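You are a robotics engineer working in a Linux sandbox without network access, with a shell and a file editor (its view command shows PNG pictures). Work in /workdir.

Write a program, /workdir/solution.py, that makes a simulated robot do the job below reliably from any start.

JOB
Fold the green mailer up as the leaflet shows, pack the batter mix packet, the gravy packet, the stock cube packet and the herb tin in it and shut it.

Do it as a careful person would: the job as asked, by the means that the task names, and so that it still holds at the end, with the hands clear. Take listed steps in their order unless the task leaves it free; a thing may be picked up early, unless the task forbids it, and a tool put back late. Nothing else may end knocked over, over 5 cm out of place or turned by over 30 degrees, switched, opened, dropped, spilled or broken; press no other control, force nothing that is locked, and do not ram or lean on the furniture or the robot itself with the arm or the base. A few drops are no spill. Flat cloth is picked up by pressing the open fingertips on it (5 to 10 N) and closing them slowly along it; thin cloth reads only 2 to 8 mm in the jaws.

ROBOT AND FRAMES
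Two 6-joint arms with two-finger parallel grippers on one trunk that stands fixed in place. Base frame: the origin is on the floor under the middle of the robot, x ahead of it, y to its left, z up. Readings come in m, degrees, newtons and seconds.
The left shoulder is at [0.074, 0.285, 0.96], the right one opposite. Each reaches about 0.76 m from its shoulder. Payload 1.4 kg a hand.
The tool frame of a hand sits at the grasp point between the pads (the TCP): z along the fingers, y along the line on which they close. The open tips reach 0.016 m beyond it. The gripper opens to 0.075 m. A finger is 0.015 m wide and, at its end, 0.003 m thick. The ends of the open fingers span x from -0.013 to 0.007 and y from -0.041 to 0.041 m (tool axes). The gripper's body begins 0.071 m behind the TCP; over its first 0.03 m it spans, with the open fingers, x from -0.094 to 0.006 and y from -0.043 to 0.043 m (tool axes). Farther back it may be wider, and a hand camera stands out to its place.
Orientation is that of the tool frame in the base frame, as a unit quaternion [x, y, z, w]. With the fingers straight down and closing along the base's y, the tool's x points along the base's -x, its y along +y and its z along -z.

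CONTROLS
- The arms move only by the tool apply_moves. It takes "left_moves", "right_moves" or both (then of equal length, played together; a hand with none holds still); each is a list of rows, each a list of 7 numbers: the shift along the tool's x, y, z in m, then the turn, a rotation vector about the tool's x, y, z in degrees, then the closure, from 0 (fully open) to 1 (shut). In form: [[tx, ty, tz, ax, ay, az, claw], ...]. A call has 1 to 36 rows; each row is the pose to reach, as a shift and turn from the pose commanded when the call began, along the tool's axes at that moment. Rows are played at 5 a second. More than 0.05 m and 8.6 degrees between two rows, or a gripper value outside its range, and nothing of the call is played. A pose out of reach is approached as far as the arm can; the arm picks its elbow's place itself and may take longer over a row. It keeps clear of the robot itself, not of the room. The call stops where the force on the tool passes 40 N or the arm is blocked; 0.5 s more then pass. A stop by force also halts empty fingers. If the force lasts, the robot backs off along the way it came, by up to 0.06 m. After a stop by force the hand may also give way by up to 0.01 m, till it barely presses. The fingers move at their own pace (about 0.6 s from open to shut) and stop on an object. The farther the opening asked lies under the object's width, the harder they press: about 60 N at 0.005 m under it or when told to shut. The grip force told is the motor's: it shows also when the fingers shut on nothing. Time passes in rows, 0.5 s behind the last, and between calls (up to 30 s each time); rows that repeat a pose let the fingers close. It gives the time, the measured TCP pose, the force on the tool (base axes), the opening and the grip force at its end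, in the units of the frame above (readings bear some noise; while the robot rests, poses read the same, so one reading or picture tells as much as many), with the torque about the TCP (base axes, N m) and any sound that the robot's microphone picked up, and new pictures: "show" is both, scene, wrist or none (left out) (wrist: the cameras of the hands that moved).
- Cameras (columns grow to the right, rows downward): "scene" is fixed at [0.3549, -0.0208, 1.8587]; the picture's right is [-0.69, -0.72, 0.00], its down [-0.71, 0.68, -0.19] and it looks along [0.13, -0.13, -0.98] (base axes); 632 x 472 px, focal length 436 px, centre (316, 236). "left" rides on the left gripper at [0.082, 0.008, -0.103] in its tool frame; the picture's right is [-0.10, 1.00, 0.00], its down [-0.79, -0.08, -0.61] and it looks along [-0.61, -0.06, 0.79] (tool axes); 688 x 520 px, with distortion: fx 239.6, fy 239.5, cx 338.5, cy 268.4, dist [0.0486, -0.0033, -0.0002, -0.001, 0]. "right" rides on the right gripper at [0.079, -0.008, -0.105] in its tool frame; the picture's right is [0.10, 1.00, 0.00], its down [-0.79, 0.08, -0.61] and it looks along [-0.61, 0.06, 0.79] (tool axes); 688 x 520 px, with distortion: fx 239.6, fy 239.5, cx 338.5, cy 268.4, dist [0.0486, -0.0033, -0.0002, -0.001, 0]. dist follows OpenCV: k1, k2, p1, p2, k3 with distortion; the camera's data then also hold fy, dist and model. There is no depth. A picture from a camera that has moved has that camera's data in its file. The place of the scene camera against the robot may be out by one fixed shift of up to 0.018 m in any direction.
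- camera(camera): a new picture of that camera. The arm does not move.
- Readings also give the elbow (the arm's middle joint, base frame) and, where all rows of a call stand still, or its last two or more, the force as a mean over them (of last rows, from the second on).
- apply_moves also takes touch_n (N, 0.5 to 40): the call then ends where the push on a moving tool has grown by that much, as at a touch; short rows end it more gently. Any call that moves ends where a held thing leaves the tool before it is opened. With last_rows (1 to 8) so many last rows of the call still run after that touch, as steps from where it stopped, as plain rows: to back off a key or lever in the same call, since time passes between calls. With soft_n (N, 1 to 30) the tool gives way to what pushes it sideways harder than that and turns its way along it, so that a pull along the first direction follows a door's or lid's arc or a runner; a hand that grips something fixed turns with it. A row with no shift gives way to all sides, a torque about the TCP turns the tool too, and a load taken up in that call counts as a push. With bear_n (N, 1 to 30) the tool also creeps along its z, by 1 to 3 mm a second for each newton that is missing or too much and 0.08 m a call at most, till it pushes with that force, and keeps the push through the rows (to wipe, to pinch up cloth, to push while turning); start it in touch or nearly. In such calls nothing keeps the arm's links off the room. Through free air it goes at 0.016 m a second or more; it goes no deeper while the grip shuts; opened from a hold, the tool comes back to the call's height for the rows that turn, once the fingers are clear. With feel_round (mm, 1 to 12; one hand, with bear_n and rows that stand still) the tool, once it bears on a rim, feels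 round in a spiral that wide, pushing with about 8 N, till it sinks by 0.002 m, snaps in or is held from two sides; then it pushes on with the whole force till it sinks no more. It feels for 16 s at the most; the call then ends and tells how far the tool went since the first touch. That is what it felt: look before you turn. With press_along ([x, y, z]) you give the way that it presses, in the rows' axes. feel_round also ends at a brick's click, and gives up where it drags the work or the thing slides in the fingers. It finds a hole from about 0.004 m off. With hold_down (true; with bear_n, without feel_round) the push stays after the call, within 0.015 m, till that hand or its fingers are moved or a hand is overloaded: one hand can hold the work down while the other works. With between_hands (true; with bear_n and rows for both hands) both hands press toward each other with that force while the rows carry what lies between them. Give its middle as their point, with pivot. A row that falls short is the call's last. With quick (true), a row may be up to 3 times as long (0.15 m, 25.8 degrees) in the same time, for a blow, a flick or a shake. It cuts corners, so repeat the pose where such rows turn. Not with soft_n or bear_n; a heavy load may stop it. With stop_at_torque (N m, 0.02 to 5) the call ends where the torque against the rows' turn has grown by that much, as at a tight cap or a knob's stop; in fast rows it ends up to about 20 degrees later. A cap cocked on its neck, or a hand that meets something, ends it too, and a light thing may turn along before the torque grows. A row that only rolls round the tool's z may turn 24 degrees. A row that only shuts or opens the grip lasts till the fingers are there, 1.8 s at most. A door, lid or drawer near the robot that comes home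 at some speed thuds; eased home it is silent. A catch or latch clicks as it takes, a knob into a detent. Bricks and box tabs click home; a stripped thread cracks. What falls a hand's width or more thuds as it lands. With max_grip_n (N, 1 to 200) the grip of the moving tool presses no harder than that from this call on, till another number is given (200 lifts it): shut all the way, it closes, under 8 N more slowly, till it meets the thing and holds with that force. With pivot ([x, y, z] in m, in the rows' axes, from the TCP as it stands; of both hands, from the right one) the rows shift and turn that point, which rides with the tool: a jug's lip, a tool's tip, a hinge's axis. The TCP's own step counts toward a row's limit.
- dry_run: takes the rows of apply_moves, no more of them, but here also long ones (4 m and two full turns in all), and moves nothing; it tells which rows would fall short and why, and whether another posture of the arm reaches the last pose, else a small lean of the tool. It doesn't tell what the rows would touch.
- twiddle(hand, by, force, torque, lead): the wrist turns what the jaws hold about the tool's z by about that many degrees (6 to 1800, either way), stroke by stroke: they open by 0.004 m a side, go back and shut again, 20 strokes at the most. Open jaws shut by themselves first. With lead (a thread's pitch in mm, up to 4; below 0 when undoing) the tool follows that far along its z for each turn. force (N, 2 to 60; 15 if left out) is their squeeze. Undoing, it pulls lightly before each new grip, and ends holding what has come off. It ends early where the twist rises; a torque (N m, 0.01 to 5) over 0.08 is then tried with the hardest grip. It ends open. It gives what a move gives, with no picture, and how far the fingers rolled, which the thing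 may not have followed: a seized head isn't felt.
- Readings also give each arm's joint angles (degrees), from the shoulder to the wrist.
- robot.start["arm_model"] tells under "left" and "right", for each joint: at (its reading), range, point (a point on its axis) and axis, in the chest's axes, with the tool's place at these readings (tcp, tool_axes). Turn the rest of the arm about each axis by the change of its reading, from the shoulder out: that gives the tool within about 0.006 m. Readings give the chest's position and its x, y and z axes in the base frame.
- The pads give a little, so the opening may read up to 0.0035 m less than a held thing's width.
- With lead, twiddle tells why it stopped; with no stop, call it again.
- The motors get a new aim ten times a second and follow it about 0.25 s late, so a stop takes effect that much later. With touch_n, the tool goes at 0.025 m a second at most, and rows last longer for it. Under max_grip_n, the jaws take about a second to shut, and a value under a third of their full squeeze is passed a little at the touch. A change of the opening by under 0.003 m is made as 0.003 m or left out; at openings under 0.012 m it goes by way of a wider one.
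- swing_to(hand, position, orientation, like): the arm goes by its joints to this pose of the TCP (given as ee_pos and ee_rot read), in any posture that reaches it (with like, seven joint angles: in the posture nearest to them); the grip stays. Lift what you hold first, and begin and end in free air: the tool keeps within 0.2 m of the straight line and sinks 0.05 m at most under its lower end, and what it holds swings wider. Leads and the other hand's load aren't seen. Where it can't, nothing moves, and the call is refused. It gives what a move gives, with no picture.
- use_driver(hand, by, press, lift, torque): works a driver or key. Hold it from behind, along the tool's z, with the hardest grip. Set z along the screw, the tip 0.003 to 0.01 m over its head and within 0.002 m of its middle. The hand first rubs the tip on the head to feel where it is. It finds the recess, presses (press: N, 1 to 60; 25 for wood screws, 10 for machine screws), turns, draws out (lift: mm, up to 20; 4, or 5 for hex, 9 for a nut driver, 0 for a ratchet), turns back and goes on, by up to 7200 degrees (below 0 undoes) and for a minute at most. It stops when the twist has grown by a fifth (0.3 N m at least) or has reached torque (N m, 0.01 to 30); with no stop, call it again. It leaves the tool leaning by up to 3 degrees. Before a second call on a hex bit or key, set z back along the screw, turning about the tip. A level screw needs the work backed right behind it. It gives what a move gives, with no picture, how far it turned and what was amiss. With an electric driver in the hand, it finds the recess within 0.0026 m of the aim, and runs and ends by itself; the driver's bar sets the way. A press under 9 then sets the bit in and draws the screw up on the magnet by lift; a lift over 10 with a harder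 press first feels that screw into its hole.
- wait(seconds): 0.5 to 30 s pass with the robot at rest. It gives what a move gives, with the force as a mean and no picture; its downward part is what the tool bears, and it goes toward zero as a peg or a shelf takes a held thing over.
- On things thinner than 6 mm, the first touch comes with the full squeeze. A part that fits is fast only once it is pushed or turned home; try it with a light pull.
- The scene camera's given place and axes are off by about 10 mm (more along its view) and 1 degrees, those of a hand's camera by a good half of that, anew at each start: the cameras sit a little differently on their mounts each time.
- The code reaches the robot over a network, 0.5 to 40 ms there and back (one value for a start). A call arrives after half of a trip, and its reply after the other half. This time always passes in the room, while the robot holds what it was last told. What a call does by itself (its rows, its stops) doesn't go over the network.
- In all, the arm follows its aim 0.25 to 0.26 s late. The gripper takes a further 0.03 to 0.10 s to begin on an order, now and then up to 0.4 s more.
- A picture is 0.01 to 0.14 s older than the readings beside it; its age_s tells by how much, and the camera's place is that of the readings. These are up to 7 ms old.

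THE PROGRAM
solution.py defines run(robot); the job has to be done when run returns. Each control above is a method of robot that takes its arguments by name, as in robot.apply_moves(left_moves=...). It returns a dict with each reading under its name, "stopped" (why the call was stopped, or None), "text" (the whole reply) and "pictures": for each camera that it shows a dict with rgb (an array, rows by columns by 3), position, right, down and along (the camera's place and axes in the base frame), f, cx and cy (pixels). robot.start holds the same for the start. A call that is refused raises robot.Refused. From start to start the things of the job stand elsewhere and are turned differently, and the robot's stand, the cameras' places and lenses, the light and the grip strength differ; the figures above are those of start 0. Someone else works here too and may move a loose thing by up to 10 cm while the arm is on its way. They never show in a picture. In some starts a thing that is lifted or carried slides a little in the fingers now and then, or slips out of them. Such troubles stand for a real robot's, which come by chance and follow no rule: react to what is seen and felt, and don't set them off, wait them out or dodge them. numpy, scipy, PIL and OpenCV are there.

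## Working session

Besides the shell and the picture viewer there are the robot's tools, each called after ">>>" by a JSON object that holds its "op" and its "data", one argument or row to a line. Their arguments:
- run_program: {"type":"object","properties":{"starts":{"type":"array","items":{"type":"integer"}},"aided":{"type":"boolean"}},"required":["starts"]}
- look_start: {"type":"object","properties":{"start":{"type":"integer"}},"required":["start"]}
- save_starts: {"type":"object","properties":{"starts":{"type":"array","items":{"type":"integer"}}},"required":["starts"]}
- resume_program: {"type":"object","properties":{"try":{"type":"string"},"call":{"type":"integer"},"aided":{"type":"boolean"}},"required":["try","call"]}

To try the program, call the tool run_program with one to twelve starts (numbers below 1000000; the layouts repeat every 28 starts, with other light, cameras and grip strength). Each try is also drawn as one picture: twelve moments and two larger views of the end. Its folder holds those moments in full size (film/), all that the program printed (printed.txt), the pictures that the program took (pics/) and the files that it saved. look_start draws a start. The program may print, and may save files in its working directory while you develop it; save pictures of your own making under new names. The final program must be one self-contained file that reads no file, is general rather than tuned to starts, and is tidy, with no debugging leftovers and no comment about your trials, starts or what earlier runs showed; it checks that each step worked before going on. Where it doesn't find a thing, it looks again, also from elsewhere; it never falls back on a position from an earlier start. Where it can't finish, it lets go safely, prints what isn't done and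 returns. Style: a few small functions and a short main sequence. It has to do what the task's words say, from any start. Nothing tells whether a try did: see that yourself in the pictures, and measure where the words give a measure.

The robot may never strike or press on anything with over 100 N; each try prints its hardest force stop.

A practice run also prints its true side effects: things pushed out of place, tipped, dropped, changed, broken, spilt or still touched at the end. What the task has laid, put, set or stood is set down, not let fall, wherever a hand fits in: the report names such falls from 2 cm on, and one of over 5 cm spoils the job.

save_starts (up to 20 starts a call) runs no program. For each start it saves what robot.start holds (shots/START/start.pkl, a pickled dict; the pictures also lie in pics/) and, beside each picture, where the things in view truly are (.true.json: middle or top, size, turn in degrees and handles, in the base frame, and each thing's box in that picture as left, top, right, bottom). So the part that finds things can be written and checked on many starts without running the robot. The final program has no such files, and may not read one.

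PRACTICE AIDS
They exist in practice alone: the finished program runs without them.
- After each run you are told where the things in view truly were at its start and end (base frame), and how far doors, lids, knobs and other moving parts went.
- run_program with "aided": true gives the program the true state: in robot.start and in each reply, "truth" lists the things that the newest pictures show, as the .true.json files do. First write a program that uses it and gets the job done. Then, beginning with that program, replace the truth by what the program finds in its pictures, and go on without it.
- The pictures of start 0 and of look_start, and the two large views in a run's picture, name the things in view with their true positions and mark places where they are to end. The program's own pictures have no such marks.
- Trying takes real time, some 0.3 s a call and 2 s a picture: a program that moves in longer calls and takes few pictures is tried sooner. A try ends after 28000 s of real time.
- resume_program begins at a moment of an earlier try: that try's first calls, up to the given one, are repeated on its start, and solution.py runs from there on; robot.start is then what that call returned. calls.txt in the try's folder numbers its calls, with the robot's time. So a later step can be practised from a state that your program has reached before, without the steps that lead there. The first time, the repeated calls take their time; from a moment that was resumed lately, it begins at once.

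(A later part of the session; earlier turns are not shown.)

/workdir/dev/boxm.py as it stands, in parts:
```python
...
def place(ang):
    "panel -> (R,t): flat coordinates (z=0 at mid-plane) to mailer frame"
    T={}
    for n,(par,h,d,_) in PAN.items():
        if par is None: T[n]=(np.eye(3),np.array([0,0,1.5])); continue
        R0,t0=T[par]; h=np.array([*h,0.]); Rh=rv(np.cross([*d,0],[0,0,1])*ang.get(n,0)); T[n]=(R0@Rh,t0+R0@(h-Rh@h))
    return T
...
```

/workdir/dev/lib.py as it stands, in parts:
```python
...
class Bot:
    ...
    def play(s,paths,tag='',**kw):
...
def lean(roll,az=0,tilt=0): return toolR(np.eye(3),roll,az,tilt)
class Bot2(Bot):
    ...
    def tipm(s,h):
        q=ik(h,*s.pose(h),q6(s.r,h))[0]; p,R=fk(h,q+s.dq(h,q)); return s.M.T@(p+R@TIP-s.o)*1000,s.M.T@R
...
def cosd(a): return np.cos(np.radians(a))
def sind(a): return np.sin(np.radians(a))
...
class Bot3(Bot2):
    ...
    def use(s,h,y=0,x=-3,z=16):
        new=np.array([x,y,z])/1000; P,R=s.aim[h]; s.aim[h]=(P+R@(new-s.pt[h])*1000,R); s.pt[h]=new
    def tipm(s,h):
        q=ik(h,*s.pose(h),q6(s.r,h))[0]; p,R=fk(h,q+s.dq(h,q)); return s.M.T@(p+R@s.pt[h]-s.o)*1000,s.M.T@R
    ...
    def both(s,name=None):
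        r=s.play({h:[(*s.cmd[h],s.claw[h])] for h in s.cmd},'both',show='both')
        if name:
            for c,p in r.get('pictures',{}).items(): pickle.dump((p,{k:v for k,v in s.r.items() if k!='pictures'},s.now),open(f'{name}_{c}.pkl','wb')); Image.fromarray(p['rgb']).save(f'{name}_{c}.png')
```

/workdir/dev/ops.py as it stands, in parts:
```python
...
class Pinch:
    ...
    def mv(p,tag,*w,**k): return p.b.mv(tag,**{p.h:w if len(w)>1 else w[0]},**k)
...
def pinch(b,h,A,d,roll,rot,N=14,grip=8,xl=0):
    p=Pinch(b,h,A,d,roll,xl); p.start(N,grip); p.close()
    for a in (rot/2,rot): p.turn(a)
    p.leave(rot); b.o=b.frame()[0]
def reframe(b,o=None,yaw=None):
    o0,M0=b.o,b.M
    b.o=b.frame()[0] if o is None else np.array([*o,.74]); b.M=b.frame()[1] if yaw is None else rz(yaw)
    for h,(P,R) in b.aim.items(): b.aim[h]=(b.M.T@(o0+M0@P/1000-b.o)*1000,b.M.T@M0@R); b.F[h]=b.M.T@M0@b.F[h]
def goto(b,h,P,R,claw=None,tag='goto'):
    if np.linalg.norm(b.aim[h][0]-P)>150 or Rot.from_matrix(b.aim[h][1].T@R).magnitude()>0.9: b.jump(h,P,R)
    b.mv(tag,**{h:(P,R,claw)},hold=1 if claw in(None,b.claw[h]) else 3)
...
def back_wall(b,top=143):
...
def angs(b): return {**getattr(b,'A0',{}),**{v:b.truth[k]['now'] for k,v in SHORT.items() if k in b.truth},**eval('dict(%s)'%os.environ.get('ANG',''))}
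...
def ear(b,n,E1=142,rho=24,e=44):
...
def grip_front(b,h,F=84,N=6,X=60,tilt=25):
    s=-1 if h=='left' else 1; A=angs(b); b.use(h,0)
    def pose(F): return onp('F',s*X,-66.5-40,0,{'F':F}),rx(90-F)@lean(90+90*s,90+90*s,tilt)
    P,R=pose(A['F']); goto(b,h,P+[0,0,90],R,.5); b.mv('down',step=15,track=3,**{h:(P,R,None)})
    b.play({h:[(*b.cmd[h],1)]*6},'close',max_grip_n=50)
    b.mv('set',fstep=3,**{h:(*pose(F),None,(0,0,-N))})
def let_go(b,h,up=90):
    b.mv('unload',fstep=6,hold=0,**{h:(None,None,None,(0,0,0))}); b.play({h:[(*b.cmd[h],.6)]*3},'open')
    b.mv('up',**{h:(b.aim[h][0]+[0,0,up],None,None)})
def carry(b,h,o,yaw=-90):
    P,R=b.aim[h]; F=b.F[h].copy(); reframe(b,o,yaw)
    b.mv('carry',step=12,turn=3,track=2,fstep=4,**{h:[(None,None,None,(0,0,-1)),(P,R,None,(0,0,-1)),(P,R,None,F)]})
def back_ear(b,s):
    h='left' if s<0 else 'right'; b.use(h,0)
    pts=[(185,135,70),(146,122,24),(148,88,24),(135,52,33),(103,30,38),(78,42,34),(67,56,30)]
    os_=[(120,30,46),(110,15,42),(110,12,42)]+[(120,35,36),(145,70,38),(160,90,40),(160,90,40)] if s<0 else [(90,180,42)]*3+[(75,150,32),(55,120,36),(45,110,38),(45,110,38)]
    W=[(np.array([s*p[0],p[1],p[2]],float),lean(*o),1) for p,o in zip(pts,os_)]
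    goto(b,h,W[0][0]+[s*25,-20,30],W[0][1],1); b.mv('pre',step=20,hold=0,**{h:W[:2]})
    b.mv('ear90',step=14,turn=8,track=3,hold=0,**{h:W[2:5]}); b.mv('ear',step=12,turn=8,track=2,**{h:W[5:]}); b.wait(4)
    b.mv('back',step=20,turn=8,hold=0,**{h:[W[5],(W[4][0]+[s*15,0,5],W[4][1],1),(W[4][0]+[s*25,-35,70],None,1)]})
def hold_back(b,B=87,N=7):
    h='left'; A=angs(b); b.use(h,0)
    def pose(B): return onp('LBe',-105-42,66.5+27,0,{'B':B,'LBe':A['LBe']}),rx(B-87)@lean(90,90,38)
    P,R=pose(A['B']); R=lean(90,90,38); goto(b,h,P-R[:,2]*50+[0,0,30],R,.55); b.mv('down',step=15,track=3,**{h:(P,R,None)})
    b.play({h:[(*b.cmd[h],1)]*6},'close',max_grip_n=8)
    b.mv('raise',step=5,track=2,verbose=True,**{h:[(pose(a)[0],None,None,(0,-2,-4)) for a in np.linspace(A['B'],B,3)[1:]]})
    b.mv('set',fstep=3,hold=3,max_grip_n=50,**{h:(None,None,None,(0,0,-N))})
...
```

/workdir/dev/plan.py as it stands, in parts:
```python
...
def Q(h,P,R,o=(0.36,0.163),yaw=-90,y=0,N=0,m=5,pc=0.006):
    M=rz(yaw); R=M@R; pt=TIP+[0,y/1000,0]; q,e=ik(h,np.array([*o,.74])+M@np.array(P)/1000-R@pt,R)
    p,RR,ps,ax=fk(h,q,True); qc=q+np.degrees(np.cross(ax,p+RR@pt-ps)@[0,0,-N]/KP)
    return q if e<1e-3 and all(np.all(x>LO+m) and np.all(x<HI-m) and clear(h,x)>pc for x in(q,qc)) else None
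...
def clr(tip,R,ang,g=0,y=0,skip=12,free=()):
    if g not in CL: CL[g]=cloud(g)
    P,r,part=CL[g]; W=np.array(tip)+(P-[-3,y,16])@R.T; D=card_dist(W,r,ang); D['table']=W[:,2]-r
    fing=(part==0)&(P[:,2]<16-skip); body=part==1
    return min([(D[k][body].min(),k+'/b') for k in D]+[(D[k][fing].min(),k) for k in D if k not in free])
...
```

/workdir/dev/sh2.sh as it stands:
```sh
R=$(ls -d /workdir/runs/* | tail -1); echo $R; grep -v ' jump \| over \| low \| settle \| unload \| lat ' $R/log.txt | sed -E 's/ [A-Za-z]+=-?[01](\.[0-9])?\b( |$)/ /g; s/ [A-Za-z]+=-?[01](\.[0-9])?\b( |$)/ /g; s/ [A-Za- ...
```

```bash
cd /workdir; bash dev/sh2.sh 110 | grep -v "over\|settle\| up\|unload\|goto\|level" | sed -E 's/ [A-Za-z]+=-?0\.[0-9]//g'
```

```text
/workdir/runs/064_start21
#50 down | l(255 -3.6 5.7) e(2 -4 6) F(1 0 14) g75 | M(0 0 2 y-0 t0)   
#53 sweep | l(253 -2.3 5.9) e(15 -2 6) F(4 -3 9) g75 | M(0 0 2 y-0 t0)   
#55 press | l(173 -0.5 6.9) e(2 0 5) F(1 0 17) g75 | M(-10 5 2 y-0 t0)   
#56 close | l(169 -0.3 7.0) e(-2 0 5) F(0 -1 19) g62 | M(-9 4 2 y-0 t0)  
#58 open | l(172 0.7 7.0) e(9 1 5) F(4 0 21) g74 | M(-9 4 2 y-0 t0)  
#65 down | l(250 -3.4 5.5) e(-3 -3 5) F(-1 -1 11) g74 | M(0 0 2 y-0 t0)  
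#68 sweep | l(248 -1.8 5.8) e(10 -2 6) F(3 -3 9) g75 | M(0 0 2 y-0 t0)  
#70 press | l(177 -5.2 5.4) e(6 -5 3) F(0 0 25) g75 | M(-1 1 2 y-0 t0)  
#71 close | l(175 -4.4 6.6) e(4 -4 4) F(1 -2 26) g61 | M(-1 1 2 y-0 t0) RI=2.1  
#73 open | l(177 -4.2 5.9) e(14 -4 4) F(3 -2 25) g74 | M(-1 1 2 y-0 t0)  
#81 down | l(-256 -2.5 3.4) e(-3 -3 3) F(-2 -2 10) g74 | M(0 0 2 y-0 t0)   
#84 sweep | l(-252 -0.5 3.5) e(-14 0 4) F(-6 -1 8) g75 | M(0 0 2 y-0 t0)   
#86 press | l(-173 -0.5 4.6) e(-2 0 2) F(-2 0 21) g74 | M(11 3 2 y1 t0)  
#87 close | l(-170 -0.2 5.0) e(0 0 3) F(0 1 21) g62 | M(9 4 2 y1 t0)  
#89 open | l(-172 0.3 5.4) e(-9 0 3) F(-4 0 20) g74 | M(9 4 2 y1 t0)  
#96 down | l(-254 1.7 3.6) e(-1 2 4) F(0 1 9) g75 | M(0 0 2 y1 t0)  
#99 sweep | l(-251 2.8 3.4) e(-13 3 3) F(-6 0 9) g75 | M(0 0 2 y1 t0)  
#101 press | l(-174 0.7 4.3) e(-3 1 2) F(-2 1 26) g75 | M(10 1 2 y1 t0)  
#102 close | l(-169 0.8 4.7) e(1 1 2) F(-1 -1 27) g62 | M(9 1 2 y2 t0)  
#104 open | l(-172 0.8 4.8) e(-9 1 3) F(-5 -1 26) g75 | M(9 1 2 y2 t0)  
#112 down | l(-161 208.2 1.3) e(1 0 1) F(1 0 7) g75 | M(0 0 2 y2 t0)  
#115 sweep | l(-158 208.4 1.4) e(-11 0 1) F(-2 1 8) g75 | M(0 0 2 y2 t0)  
#117 press | l(-94 208.2 1.7) e(-5 0 0) F(0 0 18) g75 | M(3 -0 2 y1 t0)  
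#118 close | l(-94 208.2 1.5) e(-4 0 0) F(0 -1 17) g71 | M(2 -0 2 y1 t0)  
#120 rot15.0 | l(-65 208.8 -1.8) e(7 1 -4) F(-1 -2 15) g34 | M(3 -0 2 y1 t0) LW=4.4  
#121 rot30.0 | l(-53 208.6 -13.1) e(19 1 -15) F(-2 -1 12) g0 | M(1 -0 2 y1 t0) LW=4.4  
#122 rot45.0 | l(-57 209.5 -18.8) e(15 2 -21) F(-2 -1 10) g0 | M(1 -0 2 y1 t0) LW=4.4  
#123 open | l(-83 210.1 4.8) e(-11 2 3) F(-3 1 17) g74 | M(2 1 2 y1 t0) LW=4.4  
#131 down | l(-40 -141.8 -1.9) e(0 -1 -2) F(-1 1 1) g75 | M(0 0 2 y1 t0)  
#134 sweep | l(-40 -137.8 -0.3) e(0 -12 0) F(0 -5 2) g75 | M(0 0 2 y1 t0)  
#136 press | l(-41 -69.7 4.7) e(-1 -1 3) F(0 -5 27) g75 | M(0 8 1 y1 t0)  
#137 close | l(-41 -68.9 5.2) e(-1 0 3) F(0 -5 25) g74 | M(0 8 2 y1 t0)  
#139 rot11.0 | l(-39 -48.9 7.4) e(1 2 5) F(1 -8 24) g74 | M(0 8 1 y1 t0) F=14.5  
#140 rot23.0 | l(-38 -47.4 8.0) e(2 4 6) F(0 -6 23) g72 | M(0 8 1 y1 t0) F=28.5  
#141 rot34.0 | l(-38 -43.5 5.3) e(2 7 3) F(0 -4 20) g60 | M(0 9 2 y1 t0) F=14.4  
#142 open | l(-38 -49.1 8.8) e(2 2 7) F(-1 -3 23) g74 | M(0 9 2 y1 t0) F=14.4  
#146 both | l(-39 -68.8 83.0) e(1 -8 1) F(1 1 0) g75 | r(547 -68.5 220.3) e(-13 -9 0) F(-1 1 -1) g0 | M(0 0 2 y1 t0) F=14.4  
#147  | l(-39 -141.5 65.2) e(0 -2 -1) F(0 0 2) g75 | M(0 0 2 y1 t0) F=14.4  
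#151 hold | r(43 26.8 -1.3) e(3 -3 -4) F(0 -1 21) g0 | M(0 0 1 y1 t0) F=14.4  
#154 down | l(-28 -138.0 4.5) e(1 2 -1) F(1 0 1) g75 | M(0 0 1 y1 t0) F=14.4  
#155 touch | l(-26 -126.5 5.5) e(4 3 0) F(1 -7 1) g75 | M(0 0 1 y1 t0) F=14.7  
#159 arc45 | l(-29 -110.5 35.2) e(1 2 0) F(1 -4 -4) g75 | M(0 3 1 y-0 t0) F=42.3  
   GAP! 10
   GAP! 11
#164 arc85 | l(-28 -65.9 59.6) e(-1 5 5) F(-1 -5 1) g75 | M(0 3 1 y-0 t0) F=87.9  
#167 arc110 | l(-28 -34.1 53.0) e(2 16 0) F(2 -2 3) g75 | M(0 3 1 y-0 t0) F=122.7  
#170 arc139 | l(-29 -23.5 40.8) e(1 3 2) F(1 -2 9) g75 | M(0 3 1 y-0 t0) F=140.1 LFe=-10 RFe=-10  
#171 wait | l(-29 -22.9 40.0) e(1 4 2) F(0 -3 8) g75 | r(43 27.7 -1.5) e(3 -2 -5) F(1 0 20) g0 | M(0 3 1 y-1 t0) F=141.2 LFe=-13.1 RFe=-13.1  
#172 back | l(-29 -94.2 99.0) e(-1 -1 -2) F(-1 0 -1) g75 | M(0 3 1 y-1 t0) F=81.8  
#173 release | r(66 10.5 115.7) e(-4 0 3) F(-1 1 0) g0 | M(0 3 1 y-1 t0) F=81.8  
#174  | l(-62 -20.8 156.4) e(-2 -1 -4) F(-1 -2 0) g75 | M(0 0 1 y-1 t0) F=81.8  
#175 both | l(-63 -22.7 156.5) e(-3 -3 -4) F(-2 -1 0) g75 | r(66 6.8 114.6) e(-4 -3 2) F(-1 1 0) g0 | M(0 0 1 y-1 t0) F=81.8  
```

```bash
cd /workdir; cat >> dev/ops.py <<'E'
def edge_lift(b,s,holder,Y=-10,f=8,top=42):
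    h='left' if s<0 else 'right'; b.use(h,0); R=lean(90,90+90*s,10); X=np.array([s,1,1]); F0=b.F[holder].copy()
    goto(b,h,X*(262,Y,90),R,1); b.mv('over',**{h:(X*(260,Y,14),None,None)})
    b.mv('down',step=5,track=2,cap=1,**{h:[(X*(260,Y,0),None,None),(None,None,None,(0,0,-2))]}); z=b.tipm(h)[0][2]
    b.mv('in',step=4,fstep=2,**{h:[(X*(246,Y,z),None,None,X*(-2,0,-2)),(None,None,None,X*(-f,0,-1.5))],holder:[(None,None,None),(None,None,None,F0+X*(f*.6,0,0))]})
    x=s*b.tipm(h)[0][0]
    for A in((3,6,10),(15,20,25),(31,37,top)):
        b.mv(f'lift{A[-1]}',step=6,hold=0,fstep=3,**{h:[(X*(x-135*(1-cosd(a)),Y,z+135*sind(a)),None,None,X*(-np.interp(a,[15,40],[f,3]),0,np.interp(a,[0,10,40],[0,2.5,1]))) for a in A],holder:[(None,None,None,F0+X*(np.interp(a,[15,40],[f,3])*.6,0,0)) for a in A]})
    b.mv('off',step=15,fstep=5,**{h:[(b.aim[h][0]+X*(25,0,-25),None,None,(0,0,0)),(X*(262,Y,50),None,None)],holder:(None,None,None,F0)})
def roll3(s,O0,Y=-10,beta=24):
    n='RL'[s<0]; out=[]
    def pt(O,T,I,l,al,g,f=0):
        A={n+'O':O,n+'T':T,n+'I':I}; R,t=place(A)[n+'I']; Rt=rx(beta)@lean(90,90+90*s,al)
        out.append((R@[s*(180+l),Y,-2]+t-s*g/2*Rt[:,1],Rt,1-g/75,f*R[:,2],A))
    for O in np.linspace(O0,90,8): pt(O,7,6,np.interp(O,[30,70],[48,40]),np.interp(O,[30,90],[45,25]),np.interp(O,[45,90],[0,40]),np.interp(O,[O0,50],[0,2]))
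    for T in np.linspace(20,100,6): pt(90,T,10,40,np.interp(T,[50,100],[24,15]),np.interp(T,[20,80],[50,66]),np.interp(T,[20,40],[5,4]))
    for I in np.linspace(25,88,5): pt(90,np.interp(I,[50,88],[100,92]),I,np.interp(I,[10,55],[40,52]),np.interp(I,[10,75],[15,0]),np.interp(I,[10,40,60,88],[66,60,44,16]),3)
    return out
def side_wall3(b,s,O0):
    h='left' if s<0 else 'right'; W=[w[:4] for w in roll3(s,O0)]; P,R=W[0][:2]; b.use(h,0)
    P0=np.array([s*262,P[1],max(8,P[2]-14)]); b.mv('pre',turn=8,**{h:(P0+[0,0,10],R,1)})
    b.mv('low',step=10,track=3,**{h:[(P0,None,None),((P[0],P[1],P0[2]),None,None)]},max_grip_n=15)
    for a,c in((0,4),(4,8),(8,10),(10,12),(12,14),(14,15),(15,16),(16,17),(17,18),(18,19)): b.mv(f'roll{c}',step=10,turn=8,track=2,hold=0,**{h:W[a:c]})
    b.play({h:[(*b.cmd[h],1)]*8},'squeeze',max_grip_n=25)
E
cat > /tmp/c3.py <<'E'
import sys; sys.path.insert(0,'/workdir/dev')
from plan import *
from ops import roll3
for s,h in((1,'right'),(-1,'left')):
  n='RL'[s<0]
  for beta in(24,):
    print(h,beta)
    for P,R,c,F,A in roll3(s,18,beta=beta):
        ang=dict(F=84,B=87,RFe=89,RBe=89,LFe=89,LBe=89,**A); g=round(75*(1-c))
        k=clr(P,R,ang,g,free=(n+'I',n+'T',n+'O')); k2=clr(P,R,ang,g)
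        print(P.round(),g,[round(v) for v in A.values()],round(k[0]),k[1],round(k2[0]),k2[1],''.join('-' if Q(h,P,R,o=o) is None else 'x' for o in((.37,.13),(.37,.2),(.40,.13),(.40,.2))))
E
python3 /tmp/c3.py
```

```text
right 24
[218. -10.  48.] 0 [18, 7, 6] 53 table -1 RI xxxx
[208. -10.  66.] 0 [28, 7, 6] 64 RI/b -1 RI xxxx
[194. -10.  82.] 0 [39, 7, 6] 62 RI/b -1 RI xxxx
[179. -10.  93.] 3 [49, 7, 6] 59 RI/b -1 RI xxxx
[164.  -9. 100.] 13 [59, 7, 6] 58 RI/b 0 RI xxxx
[149.  -8. 103.] 22 [69, 7, 6] 56 RI/b 3 RI xxxx
[134.  -7. 106.] 31 [80, 7, 6] 56 RW/b 5 RI xxxx
[118.  -7. 105.] 40 [90, 7, 6] 46 Tuck/b 6 RI xxxx
[110.  -6.  99.] 50 [90, 20, 10] 41 Tuck/b 9 RI xxxx
[101.  -6.  91.] 54 [90, 36, 10] 33 RW/b 11 RI xxxx
[95. -5. 81.] 59 [90, 52, 10] 26 RW/b 13 RI xxxx
[92. -5. 69.] 63 [90, 68, 10] 24 RFe 12 RI xxxx
[93. -6. 57.] 66 [90, 84, 10] 22 RFe 11 RI xxxx
[95. -7. 46.] 66 [90, 100, 10] 23 RFe 10 RI xxxx
[95. -7. 36.] 63 [90, 100, 25] 22 RFe 8 RI xxxx
[99. -8. 26.] 59 [90, 100, 41] 23 RFe 6 RI xxxx
[101.  -9.  18.] 47 [90, 99, 56] 18 RFe 5 RI xxxx
[104. -10.  16.] 32 [90, 95, 72] 13 RFe 3 RI xxxx
[107. -10.  15.] 16 [90, 92, 88] 5 RFe 1 RI xxxx
left 24
[-218.  -10.   48.] 0 [18, 7, 6] 53 table -1 LI xxxx
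[-208.  -10.   66.] 0 [28, 7, 6] 64 LI/b -1 LI xxxx
[-194.  -10.   82.] 0 [39, 7, 6] 62 LI/b -1 LI xxxx
[-179.  -10.   93.] 3 [49, 7, 6] 59 LI/b -1 LI xxxx
[-164.   -9.  100.] 13 [59, 7, 6] 58 LI/b 0 LI xxxx
[-149.   -8.  103.] 22 [69, 7, 6] 56 LI/b 3 LI xxxx
[-134.   -7.  106.] 31 [80, 7, 6] 56 LW/b 5 LI xxxx
[-118.   -7.  105.] 40 [90, 7, 6] 46 Tuck/b 6 LI xxxx
[-110.   -6.   99.] 50 [90, 20, 10] 41 Tuck/b 9 LI xxxx
[-101.   -6.   91.] 54 [90, 36, 10] 33 LW/b 11 LI xxxx
[-95.  -5.  81.] 59 [90, 52, 10] 26 LW/b 13 LI xxxx
[-92.  -5.  69.] 63 [90, 68, 10] 24 LFe 12 LI xxxx
[-93.  -6.  57.] 66 [90, 84, 10] 22 LFe 11 LI xxxx
[-95.  -7.  46.] 66 [90, 100, 10] 23 LFe 10 LI xxxx
[-95.  -7.  36.] 63 [90, 100, 25] 22 LFe 8 LI xxxx
[-99.  -8.  26.] 59 [90, 100, 41] 23 LFe 6 LI xxxx
[-101.   -9.   18.] 47 [90, 99, 56] 18 LFe 5 LI xxxx
[-104.  -10.   16.] 32 [90, 95, 72] 13 LFe 3 LI xxxx
[-107.  -10.   15.] 16 [90, 92, 88] 5 LFe 1 LI xxxx
```

```bash
cd /workdir; cat > solution.py <<'E'
import sys,time; sys.path.insert(0,'/workdir/dev')
from ops import *
PL=((-170,-10,170),lean(140,12,35),1); PR=((200,-40,150),lean(160,170,35),1)
@guard
def run(robot):
    b=Bot3(robot,'/workdir/runs/064_start21/st/175.pkl'); h='left'; reframe(b); b.A0=dict(F=81,B=75)
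    b.mv(right=((220,-40,150),None,None))
    pinch(b,h,(-88,208),180,90,48,xl=-20,grip=10); b.both()
    if angs(b)['LW']<15: return
    back_wall(b); reframe(b); b.mv(left=PL,right=PR); b.both('s1')
    grip_front(b,'left',X=85,tilt=33); carry(b,'left',(.385,.164)); b.both(); reframe(b)
    ear(b,'RFe',152); b.both(); reframe(b); back_ear(b,1); b.mv(right=PR); b.both('s2')
    let_go(b,'left'); b.mv(left=PL); reframe(b)
    grip_front(b,'right',X=60,tilt=25); b.both(); reframe(b)
    ear(b,'LFe',152); b.both(); reframe(b); back_ear(b,-1); b.both('s3'); reframe(b)
    hold_back(b,N=14); let_go(b,'right'); b.mv(right=((220,-20,150),lean(90,180,35),1)); b.both('s4'); reframe(b)
    edge_lift(b,1,'left'); b.both('s5'); reframe(b)
    if angs(b)['RO']<10: return
    side_wall3(b,1,angs(b)['RO']); b.both('s6')
    b.play({'right':[(*b.cmd['right'],.5)]*4},'open'); b.both('s7')
E
ANG=F=81,B=75,LW=22,RO=18,LBe=88 python3 dev/mock.py 21 /workdir/runs/064_start21/st/r175.pkl; grep -A1 '!\|EXC' /tmp/mock/log.txt | cut -c1-130 | head -30
```

```text
mock done 188 calls 223 s
   GAP! 1
   GAP! 6
#305 ear | l(-67 56.4 26.8) e(0 0 -3) r(-1 0 0) F(-2 -2 0) g0 | M(0 0 1 y0 t0) F=81.8 LFe=-0.7 RFe=-0.7 RT=-0.2 RI=0.9  
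```

```bash
cd /workdir; sed -i "s/grip_front(b,'right',X=60,tilt=25)/grip_front(b,'right',X=73,tilt=30)/" solution.py; ANG=F=81,B=75,LW=22,RO=18,LBe=88 python3 dev/mock.py 21 /workdir/runs/064_start21/st/r175.pkl; grep -A1 '!\|EXC' /tmp/mock/log.txt | cut -c1-130 | head -30
```

```text
mock done 188 calls 223 s
```

>>> {"op": "resume_program", "data": {
  "try": "064_start21",
  "call": 175,
  "aided": true
}}

```text
start 21: the program ran to its end; ended at 537 s after 187 calls; force stops 0; side effects: kit box left front ear is still touched; kit box left back ear is still touched; kit box left dust is still touched; picture: runs/065_start21/film.png
truly, at the start (base frame, m): green mailer middle [0.414, 0.092, 0.741], turned -101.0 degrees; batter mix packet middle [0.533, -0.244, 0.755], turned -33.0 degrees; green mailer inside top [0.418, 0.091, 0.743], turned -101.0 degrees; gravy packet middle [0.489, -0.304, 0.754], turned -38.0 degrees; stock cube packet middle [0.445, -0.363, 0.753], turned -34.0 degrees; herb tin middle [0.401, -0.423, 0.754], turned -39.0 degrees; green mailer right front ear middle [0.291, -0.021, 0.741], turned to -0.0 degrees (shut 90.0, open 0.0); green mailer front wall middle [0.317, 0.112, 0.741], turned to 0.0 degrees (shut 90.0, open 0.0); green mailer right outer wall middle [0.386, -0.046, 0.741], turned to 0.0 degrees (shut 90.0, open 0.0); green mailer right wall top middle [0.378, -0.081, 0.741], turned to 0.0 degrees (shut 90.0, open 0.0); green mailer right inner wall middle [0.371, -0.116, 0.741], turned to 0.0 degrees (shut 90.0, open 0.0); green mailer right back ear middle [0.483, -0.06, 0.741], turned to 0.0 degrees (shut 90.0, open 0.0); small steel tray middle [0.469, -0.331, 0.746], turned -36.0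 degrees; green mailer left front ear middle [0.345, 0.243, 0.741], turned to -0.0 degrees (shut 90.0, open 0.0); green mailer back wall middle [0.511, 0.072, 0.741], turned to -0.0 degrees (shut 90.0, open 0.0); green mailer left outer wall middle [0.442, 0.23, 0.741], turned to 0.0 degrees (shut 90.0, open 0.0)
truly, at the end (base frame, m): green mailer middle [0.376, 0.165, 0.742], turned -91.0 degrees; batter mix packet middle [0.533, -0.244, 0.755], turned -33.0 degrees; green mailer inside top [0.38, 0.165, 0.743], turned -91.0 degrees; gravy packet middle [0.489, -0.304, 0.754], turned -38.0 degrees; stock cube packet middle [0.445, -0.363, 0.753], turned -34.0 degrees; herb tin middle [0.401, -0.423, 0.754], turned -39.0 degrees; green mailer left back ear middle [0.414, 0.269, 0.772], turned to 91.6 degrees (shut 90.0, open 0.0); green mailer right front ear middle [0.333, 0.059, 0.777], turned to 86.4 degrees (shut 90.0, open 0.0); green mailer right outer wall middle [0.374, 0.024, 0.744], turned to 4.9 degrees (shut 90.0, open 0.0); green mailer right back ear middle [0.411, 0.059, 0.772], turned to 88.0 degrees (shut 90.0, open 0.0); green mailer left outer wall middle [0.378, 0.306, 0.742], turned to 0.0 degrees (shut 90.0, open 0.0); green mailer left front ear middle [0.336, 0.27, 0.777], turned to 90.7 degrees (shut 90.0, open 0.0); green mailer right wall top middle [0.374, -0.012, 0.748], turned to 5.5 degrees (shut 90.0, open 0.0); green mailer left wall top middle [0.379, 0.342, 0.742], turned to -0.2 degrees (shut 90.0, open 0.0); green mailer right inner wall middle [0.373, -0.046, 0.754], turned to -0.1 degrees (shut 90.0, open 0.0); green mailer left lid wing middle [0.435, 0.284, 0.873], turned to 19.8 degrees (shut 90.0, open 0.0)
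truly, parts that move: green mailer right front ear turns from 90 (shut) to 0 (open) degrees: -0 at the start, -13.1 to 149.5 on the way, 86.4 at the end; green mailer front wall turns from 90 (shut) to 0 (open) degrees: 0 at the start, 0 to 141.2 on the way, 81.8 at the end; green mailer right outer wall turns from 90 (shut) to 0 (open) degrees: 0 at the start, 0 to 25.4 on the way, 4.9 at the end; green mailer right wall top turns from 90 (shut) to 0 (open) degrees: 0 at the start, -0.4 to 20.4 on the way, 5.5 at the end; green mailer right inner wall turns from 90 (shut) to 0 (open) degrees: 0 at the start, -0.1 to 14.7 on the way, -0.1 at the end; green mailer right back ear turns from 90 (shut) to 0 (open) degrees: 0 at the start, -0.9 to 152.5 on the way, 88 at the end; green mailer left front ear turns from 90 (shut) to 0 (open) degrees: -0 at the start, -13.1 to 155 on the way, 90.7 at the end; green mailer back wall turns from 90 (shut) to 0 (open) degrees: -0 at the start, -0 to 111.5 on the way, 90.2 at the end
```

```bash
cd /workdir; bash dev/sh2.sh 400 | sed -E 's/ [A-Za-z]+=-?0\.[0-9]//g' > /tmp/l.txt; head -1 /tmp/l.txt; grep "both\|STOP\|!\|EXC" /tmp/l.txt | sed -E 's/[lr]\([^|]*\| //g' | head -20; tail -26 /tmp/l.txt | sed -E 's/ (LFe|LBe|LW|RFe|RBe)=[^ ]*//g'
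```

```text
/workdir/runs/065_start21
#190 both | M(0 0 2 y1 t0) LW=23.9  
#238 both | M(0 0 2 y0 t0) LW=25.6  
#250 both | M(-3 -12 2 y1 t0) F=87.6  
#260 both | M(0 0 2 y0 t0) F=87.7 RFe=86.4  
#273 both | M(1 1 2 y0 t0) F=87.5 RFe=82.2  
#284 both | M(1 3 1 y1 t0) F=83 B=63.8 LW=25.5 RFe=82.2 RBe=88.3  
#294 both | M(1 1 1 y-1 t0) F=83 LW=25.5 LFe=89.4 RFe=82.2 RBe=88.2  
#307 both | M(-0 -1 1 y-0 t0) F=83.3 LW=25.5 LFe=89.4 RFe=82.2 LBe=94.9 RBe=88.2  
#323 both | M(0 0 2 y-0 t0) F=81.8 B=89.5 LW=21.1 LFe=89.4 LBe=90.3  
#334 both | M(-1 -1 2 y-1 t0) F=81.8 B=90.1 LW=20.8 LFe=91 LBe=91.9 RT=5.5  
#360 both | M(0 0 2 y0 t0) LW=19.9 LFe=90.7 RFe=88.2 LBe=91.6 RBe=88 RO=4.9 RT=5.5  
#362 both | M(0 0 2 y0 t0) LW=19.8 LFe=90.7 RFe=86.4 LBe=91.6 RBe=88 RO=4.9 RT=5.5  
#321 up | r(73 -72.4 126.7) e(2 1 -5) F(0 -2 -2) g30 | M(0 0 2 y-0 t0) F=81.8 B=89.4  
#322  | r(221 -14.2 151.8) e(1 6 2) F(-1 1 0) g0 | M(0 0 2 y-0 t0) F=81.8 B=89.4  
#323 both | l(-103 21.2 25.8) e(-2 -5 -5) F(-1 0 11) g2 | r(221 -14.3 152.0) e(1 6 2) F(-1 1 1) g0 | M(0 0 2 y-0 t0) F=81.8 B=89.5  
#324 goto | r(262 -11.2 86.3) e(0 -1 -4) F(1 -2 0) g0 | M(0 0 2 y-0 t0) F=81.8 B=89.5  
#328 down | r(261 -11.6 -0.8) e(1 -2 -1) F(1 0 6) g0 | M(0 0 2 y-0 t0) B=89.6  
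#329 in | l(-101 21.1 25.4) e(0 -5 -5) F(-3 -2 14) g2 | r(240 -10.5 0.2) e(-6 -1 1) F(5 -1 2) g0 | M(0 0 2 y-0 t0) B=89.8  
#330 lift10 | l(-101 21.1 25.3) e(0 -5 -5) F(-4 0 11) g2 | r(236 -16.2 23.7) e(-3 -6 1) F(8 -1 0) g0 | M(-1 -2 2 y-1 t0) B=89.9 RO=2.8 RT=7.4 RI=7.1  
#331 lift25 | l(-102 21.3 25.4) e(0 -5 -5) F(-3 -1 12) g2 | r(222 -15.9 57.0) e(-5 -6 1) F(4 -1 1) g0 | M(-1 -2 2 y-1 t0) B=90 RO=9.5 RT=17.9 RI=14.7  
#332 lift42 | l(-102 21.2 25.1) e(-1 -5 -6) F(-2 -3 13) g2 | r(202 -14.7 88.4) e(-3 -5 -1) F(2 -1 0) g0 | M(-1 -1 2 y-1 t0) B=90 RO=25.4 RT=20.4 RI=13.6  
#333 off | l(-103 21.4 24.9) e(-2 -5 -6) F(-1 -3 13) g2 | r(260 -10.7 49.6) e(-2 -1 0) F(-1 1 -2) g0 | M(-1 -1 2 y-1 t0) F=81.8 B=90.1 RT=5.5  
#334 both | l(-103 21.4 24.9) e(-2 -5 -6) F(0 -2 13) g2 | r(260 -10.5 49.6) e(-2 0 0) F(-1 2 -1) g0 | M(-1 -1 2 y-1 t0) F=81.8 B=90.1 RT=5.5  
#335 pre | r(264 -11.5 54.4) e(2 -1 -3) F(-1 1 1) g0 | M(0 0 2 y0 t0) F=81.8 B=90.1 RT=5.5  
#342 roll4 | r(172 -11.0 96.5) e(-1 -2 0) F(0 -1 -1) g8 | M(0 0 2 y0 t0) RO=4.9 RT=5.5  
#346 roll8 | r(122 -6.8 101.1) e(4 0 -4) F(2 -2 0) g40 | M(0 0 2 y0 t0) RO=4.9 RT=5.5  
#349 roll10 | r(105 -7.1 86.7) e(4 -2 -5) F(2 -1 0) g54 | M(0 0 2 y0 t0) RO=4.9 RT=5.5  
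#351 roll12 | r(100 -6.4 64.2) e(7 -1 -5) F(1 -2 1) g64 | M(0 0 2 y0 t0) RO=4.9 RT=5.5  
#353 roll14 | r(105 -5.4 42.0) e(10 1 -4) F(2 -1 1) g67 | M(0 0 2 y0 t0) RO=4.9 RT=5.5  
#354 roll15 | r(94 -4.6 40.4) e(-1 3 4) F(2 -1 0) g64 | M(0 0 2 y0 t0) RO=4.9 RT=5.5  
#355 roll16 | r(101 -8.1 27.5) e(3 0 2) F(2 -1 1) g61 | M(0 0 2 y0 t0) RO=4.9 RT=5.5  
#356 roll17 | r(102 -6.2 19.1) e(1 3 1) F(3 -2 0) g48 | M(0 0 2 y0 t0) RO=4.9 RT=5.5  
#357 roll18 | r(104 -7.8 19.3) e(0 2 4) F(3 -1 1) g34 | M(0 0 2 y0 t0) RO=4.9 RT=5.5  
#358 roll19 | r(105 -7.4 18.9) e(-2 3 4) F(0 -1 1) g22 | M(0 0 2 y0 t0) RO=4.9 RT=5.5  
#359 squeeze | r(104 -6.5 19.3) e(-3 4 5) F(1 0 1) g2 | M(0 0 2 y0 t0) RO=4.9 RT=5.5  
#360 both | l(-103 20.5 24.6) e(-2 -5 -6) F(0 -1 11) g2 | r(104 -6.5 19.3) e(-3 4 5) F(0 0 0) g2 | M(0 0 2 y0 t0) RO=4.9 RT=5.5  
#361 open | r(104 -6.6 19.3) e(-3 3 5) F(1 0 0) g37 | M(0 0 2 y0 t0) RO=4.9 RT=5.5  
#362 both | l(-103 20.5 24.6) e(-2 -5 -6) F(0 0 10) g2 | r(104 -6.6 19.3) e(-3 3 5) F(0 -1 0) g37 | M(0 0 2 y0 t0) RO=4.9 RT=5.5  
```

```bash
cd /workdir; grep "arc\|wait\|back\|hold" /tmp/l.txt | head -14 | cut -c1-170; python3 - <<'E'
s=open('dev/ops.py').read()
s=s.replace("for O in np.linspace(O0,90,8): pt(O,7,6,np.interp(O,[30,70],[48,40]),np.interp(O,[30,90],[45,25])","for O in np.linspace(O0,90,8): pt(O,16,10,np.interp(O,[30,70],[52,40]),np.interp(O,[30,90],[22,25])")
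s=s.replace("for T in np.linspace(20,100,6)","for T in np.linspace(30,100,6)")
s=s.replace("""    P0=np.array([s*262,P[1],max(8,P[2]-14)]); b.mv('pre',turn=8,**{h:(P0+[0,0,10],R,1)})
    b.mv('low',step=10,track=3,**{h:[(P0,None,None),((P[0],P[1],P0[2]),None,None)]},max_grip_n=15)
""","""    b.mv('under',step=6,turn=5,track=3,fstep=3,hold=0,max_grip_n=15,**{h:W[0]})
""")
open('dev/ops.py','w').write(s)
E
cat > solution.py <<'E'
import sys,time; sys.path.insert(0,'/workdir/dev')
from ops import *
@guard
def run(robot):
    b=Bot3(robot,'/workdir/runs/065_start21/st/332.pkl')
    side_wall3(b,1,32); b.both('s6')
    b.play({'right':[(*b.cmd['right'],.5)]*4},'open'); b.both('s7')
E
python3 dev/mock.py 21 /workdir/runs/065_start21/st/r332.pkl; grep -A1 '!\|EXC' /tmp/mock/log.txt | cut -c1-130 | head -30
```

```text
#196 hold | r(87 -34.8 2.6) e(2 -10 0) F(1 -1 23) g0 | M(0 0 1 y1 t0) F=81.7 LW=23.9  
#207 arc | l(-104 125.8 142.6) e(1 0 7) F(-2 3 -1) g75 | M(0 0 5 y1 t2) F=81.7 B=61 Lid=8.2 LW=40.8  
#208 wait | l(-104 125.8 142.6) e(1 0 7) F(-2 4 -2) g75 | r(87 -34.8 3.1) e(2 -10 0) F(2 -2 25) g0 | M(0 0 5 y1 t2) F=81.7 B=61 Lid=8.1 LW=40.5  
#209 back | l(-103 201.0 52.6) e(2 -2 0) F(-2 2 -1) g75 | M(0 0 1 y1 t0) F=81.7 LW=25.4  
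#219 arc | l(-79 46.0 127.7) e(-1 6 8) F(-4 6 1) g0 | M(-3 -6 1 y4 t0) F=81.6 LW=25.4  
#220 wait | l(-79 45.2 127.5) e(-1 6 8) F(-5 6 2) g0 | r(85 -35.3 2.6) e(0 -10 0) F(3 -2 25) g0 | M(-3 -7 1 y4 t0) F=81.6 LW=25.4  
#221 back | l(-81 153.6 87.7) e(-3 2 0) F(1 0 1) g0 | M(-3 -7 1 y4 t0) F=81.6 B=60.7 Lid=2.2 LW=26.4  
#226 hold | r(167 -28.3 -0.2) e(4 -3 -3) F(1 1 20) g0 | M(1 -2 2 y5 t0) B=59.4 Lid=2 LW=26.3  
#229 arc100 | l(-78 47.8 122.5) e(0 2 1) F(0 4 0) g0 | M(-1 -9 2 y7 t0) B=94.3 Lid=2.9 LW=25.6  
#232 arc139 | l(-78 -25.4 83.0) e(0 -1 1) F(0 3 2) g0 | M(-1 -10 2 y7 t0) Lid=4.4 LW=25.6  
#233 wait | l(-78 -24.2 82.0) e(0 0 0) F(0 2 1) g0 | r(166 -28.8 -0.1) e(3 -4 -3) F(1 0 20) g0 | M(-1 -10 2 y7 t0) Lid=4.4 LW=25.6  
#234 back | l(-81 90.4 117.2) e(-3 -1 -3) F(0 -2 1) g0 | M(-1 -10 2 y7 t0) B=77.1 LW=25.6  
#258 wait | l(-84 -69.2 41.6) e(-1 -12 0) F(-2 -3 13) g3 | r(70 -40.4 26.1) e(1 2 0) F(2 -1 2) g0 | M(0 0 2 y0 t0) F=87.7 B=70.1 RFe=149.5  
#259 back | r(148 -24.9 90.7) e(3 1 -5) F(-1 0 -2) g0 | M(0 0 2 y0 t0) F=87.7 RFe=86.4  
mock done 25 calls 23 s
```

```bash
cd /workdir; cat solution.py; wc -l dev/*.py; ls runs | tail -5
```

```text
import sys,time; sys.path.insert(0,'/workdir/dev')
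from ops import *
@guard
def run(robot):
    b=Bot3(robot,'/workdir/runs/065_start21/st/332.pkl')
    side_wall3(b,1,32); b.both('s6')
    b.play({'right':[(*b.cmd['right'],.5)]*4},'open'); b.both('s7')
   59 dev/boxm.py
   19 dev/cam.py
   69 dev/capfit.py
   22 dev/col.py
   28 dev/errfit.py
   50 dev/fit0.py
   10 dev/jl.py
   46 dev/kin.py
  253 dev/lib.py
   41 dev/mock.py
   15 dev/mont.py
  245 dev/ops.py
  103 dev/plan.py
   17 dev/refine.py
  977 total
061_start21
062_start21
063_start21
064_start21
065_start21
```

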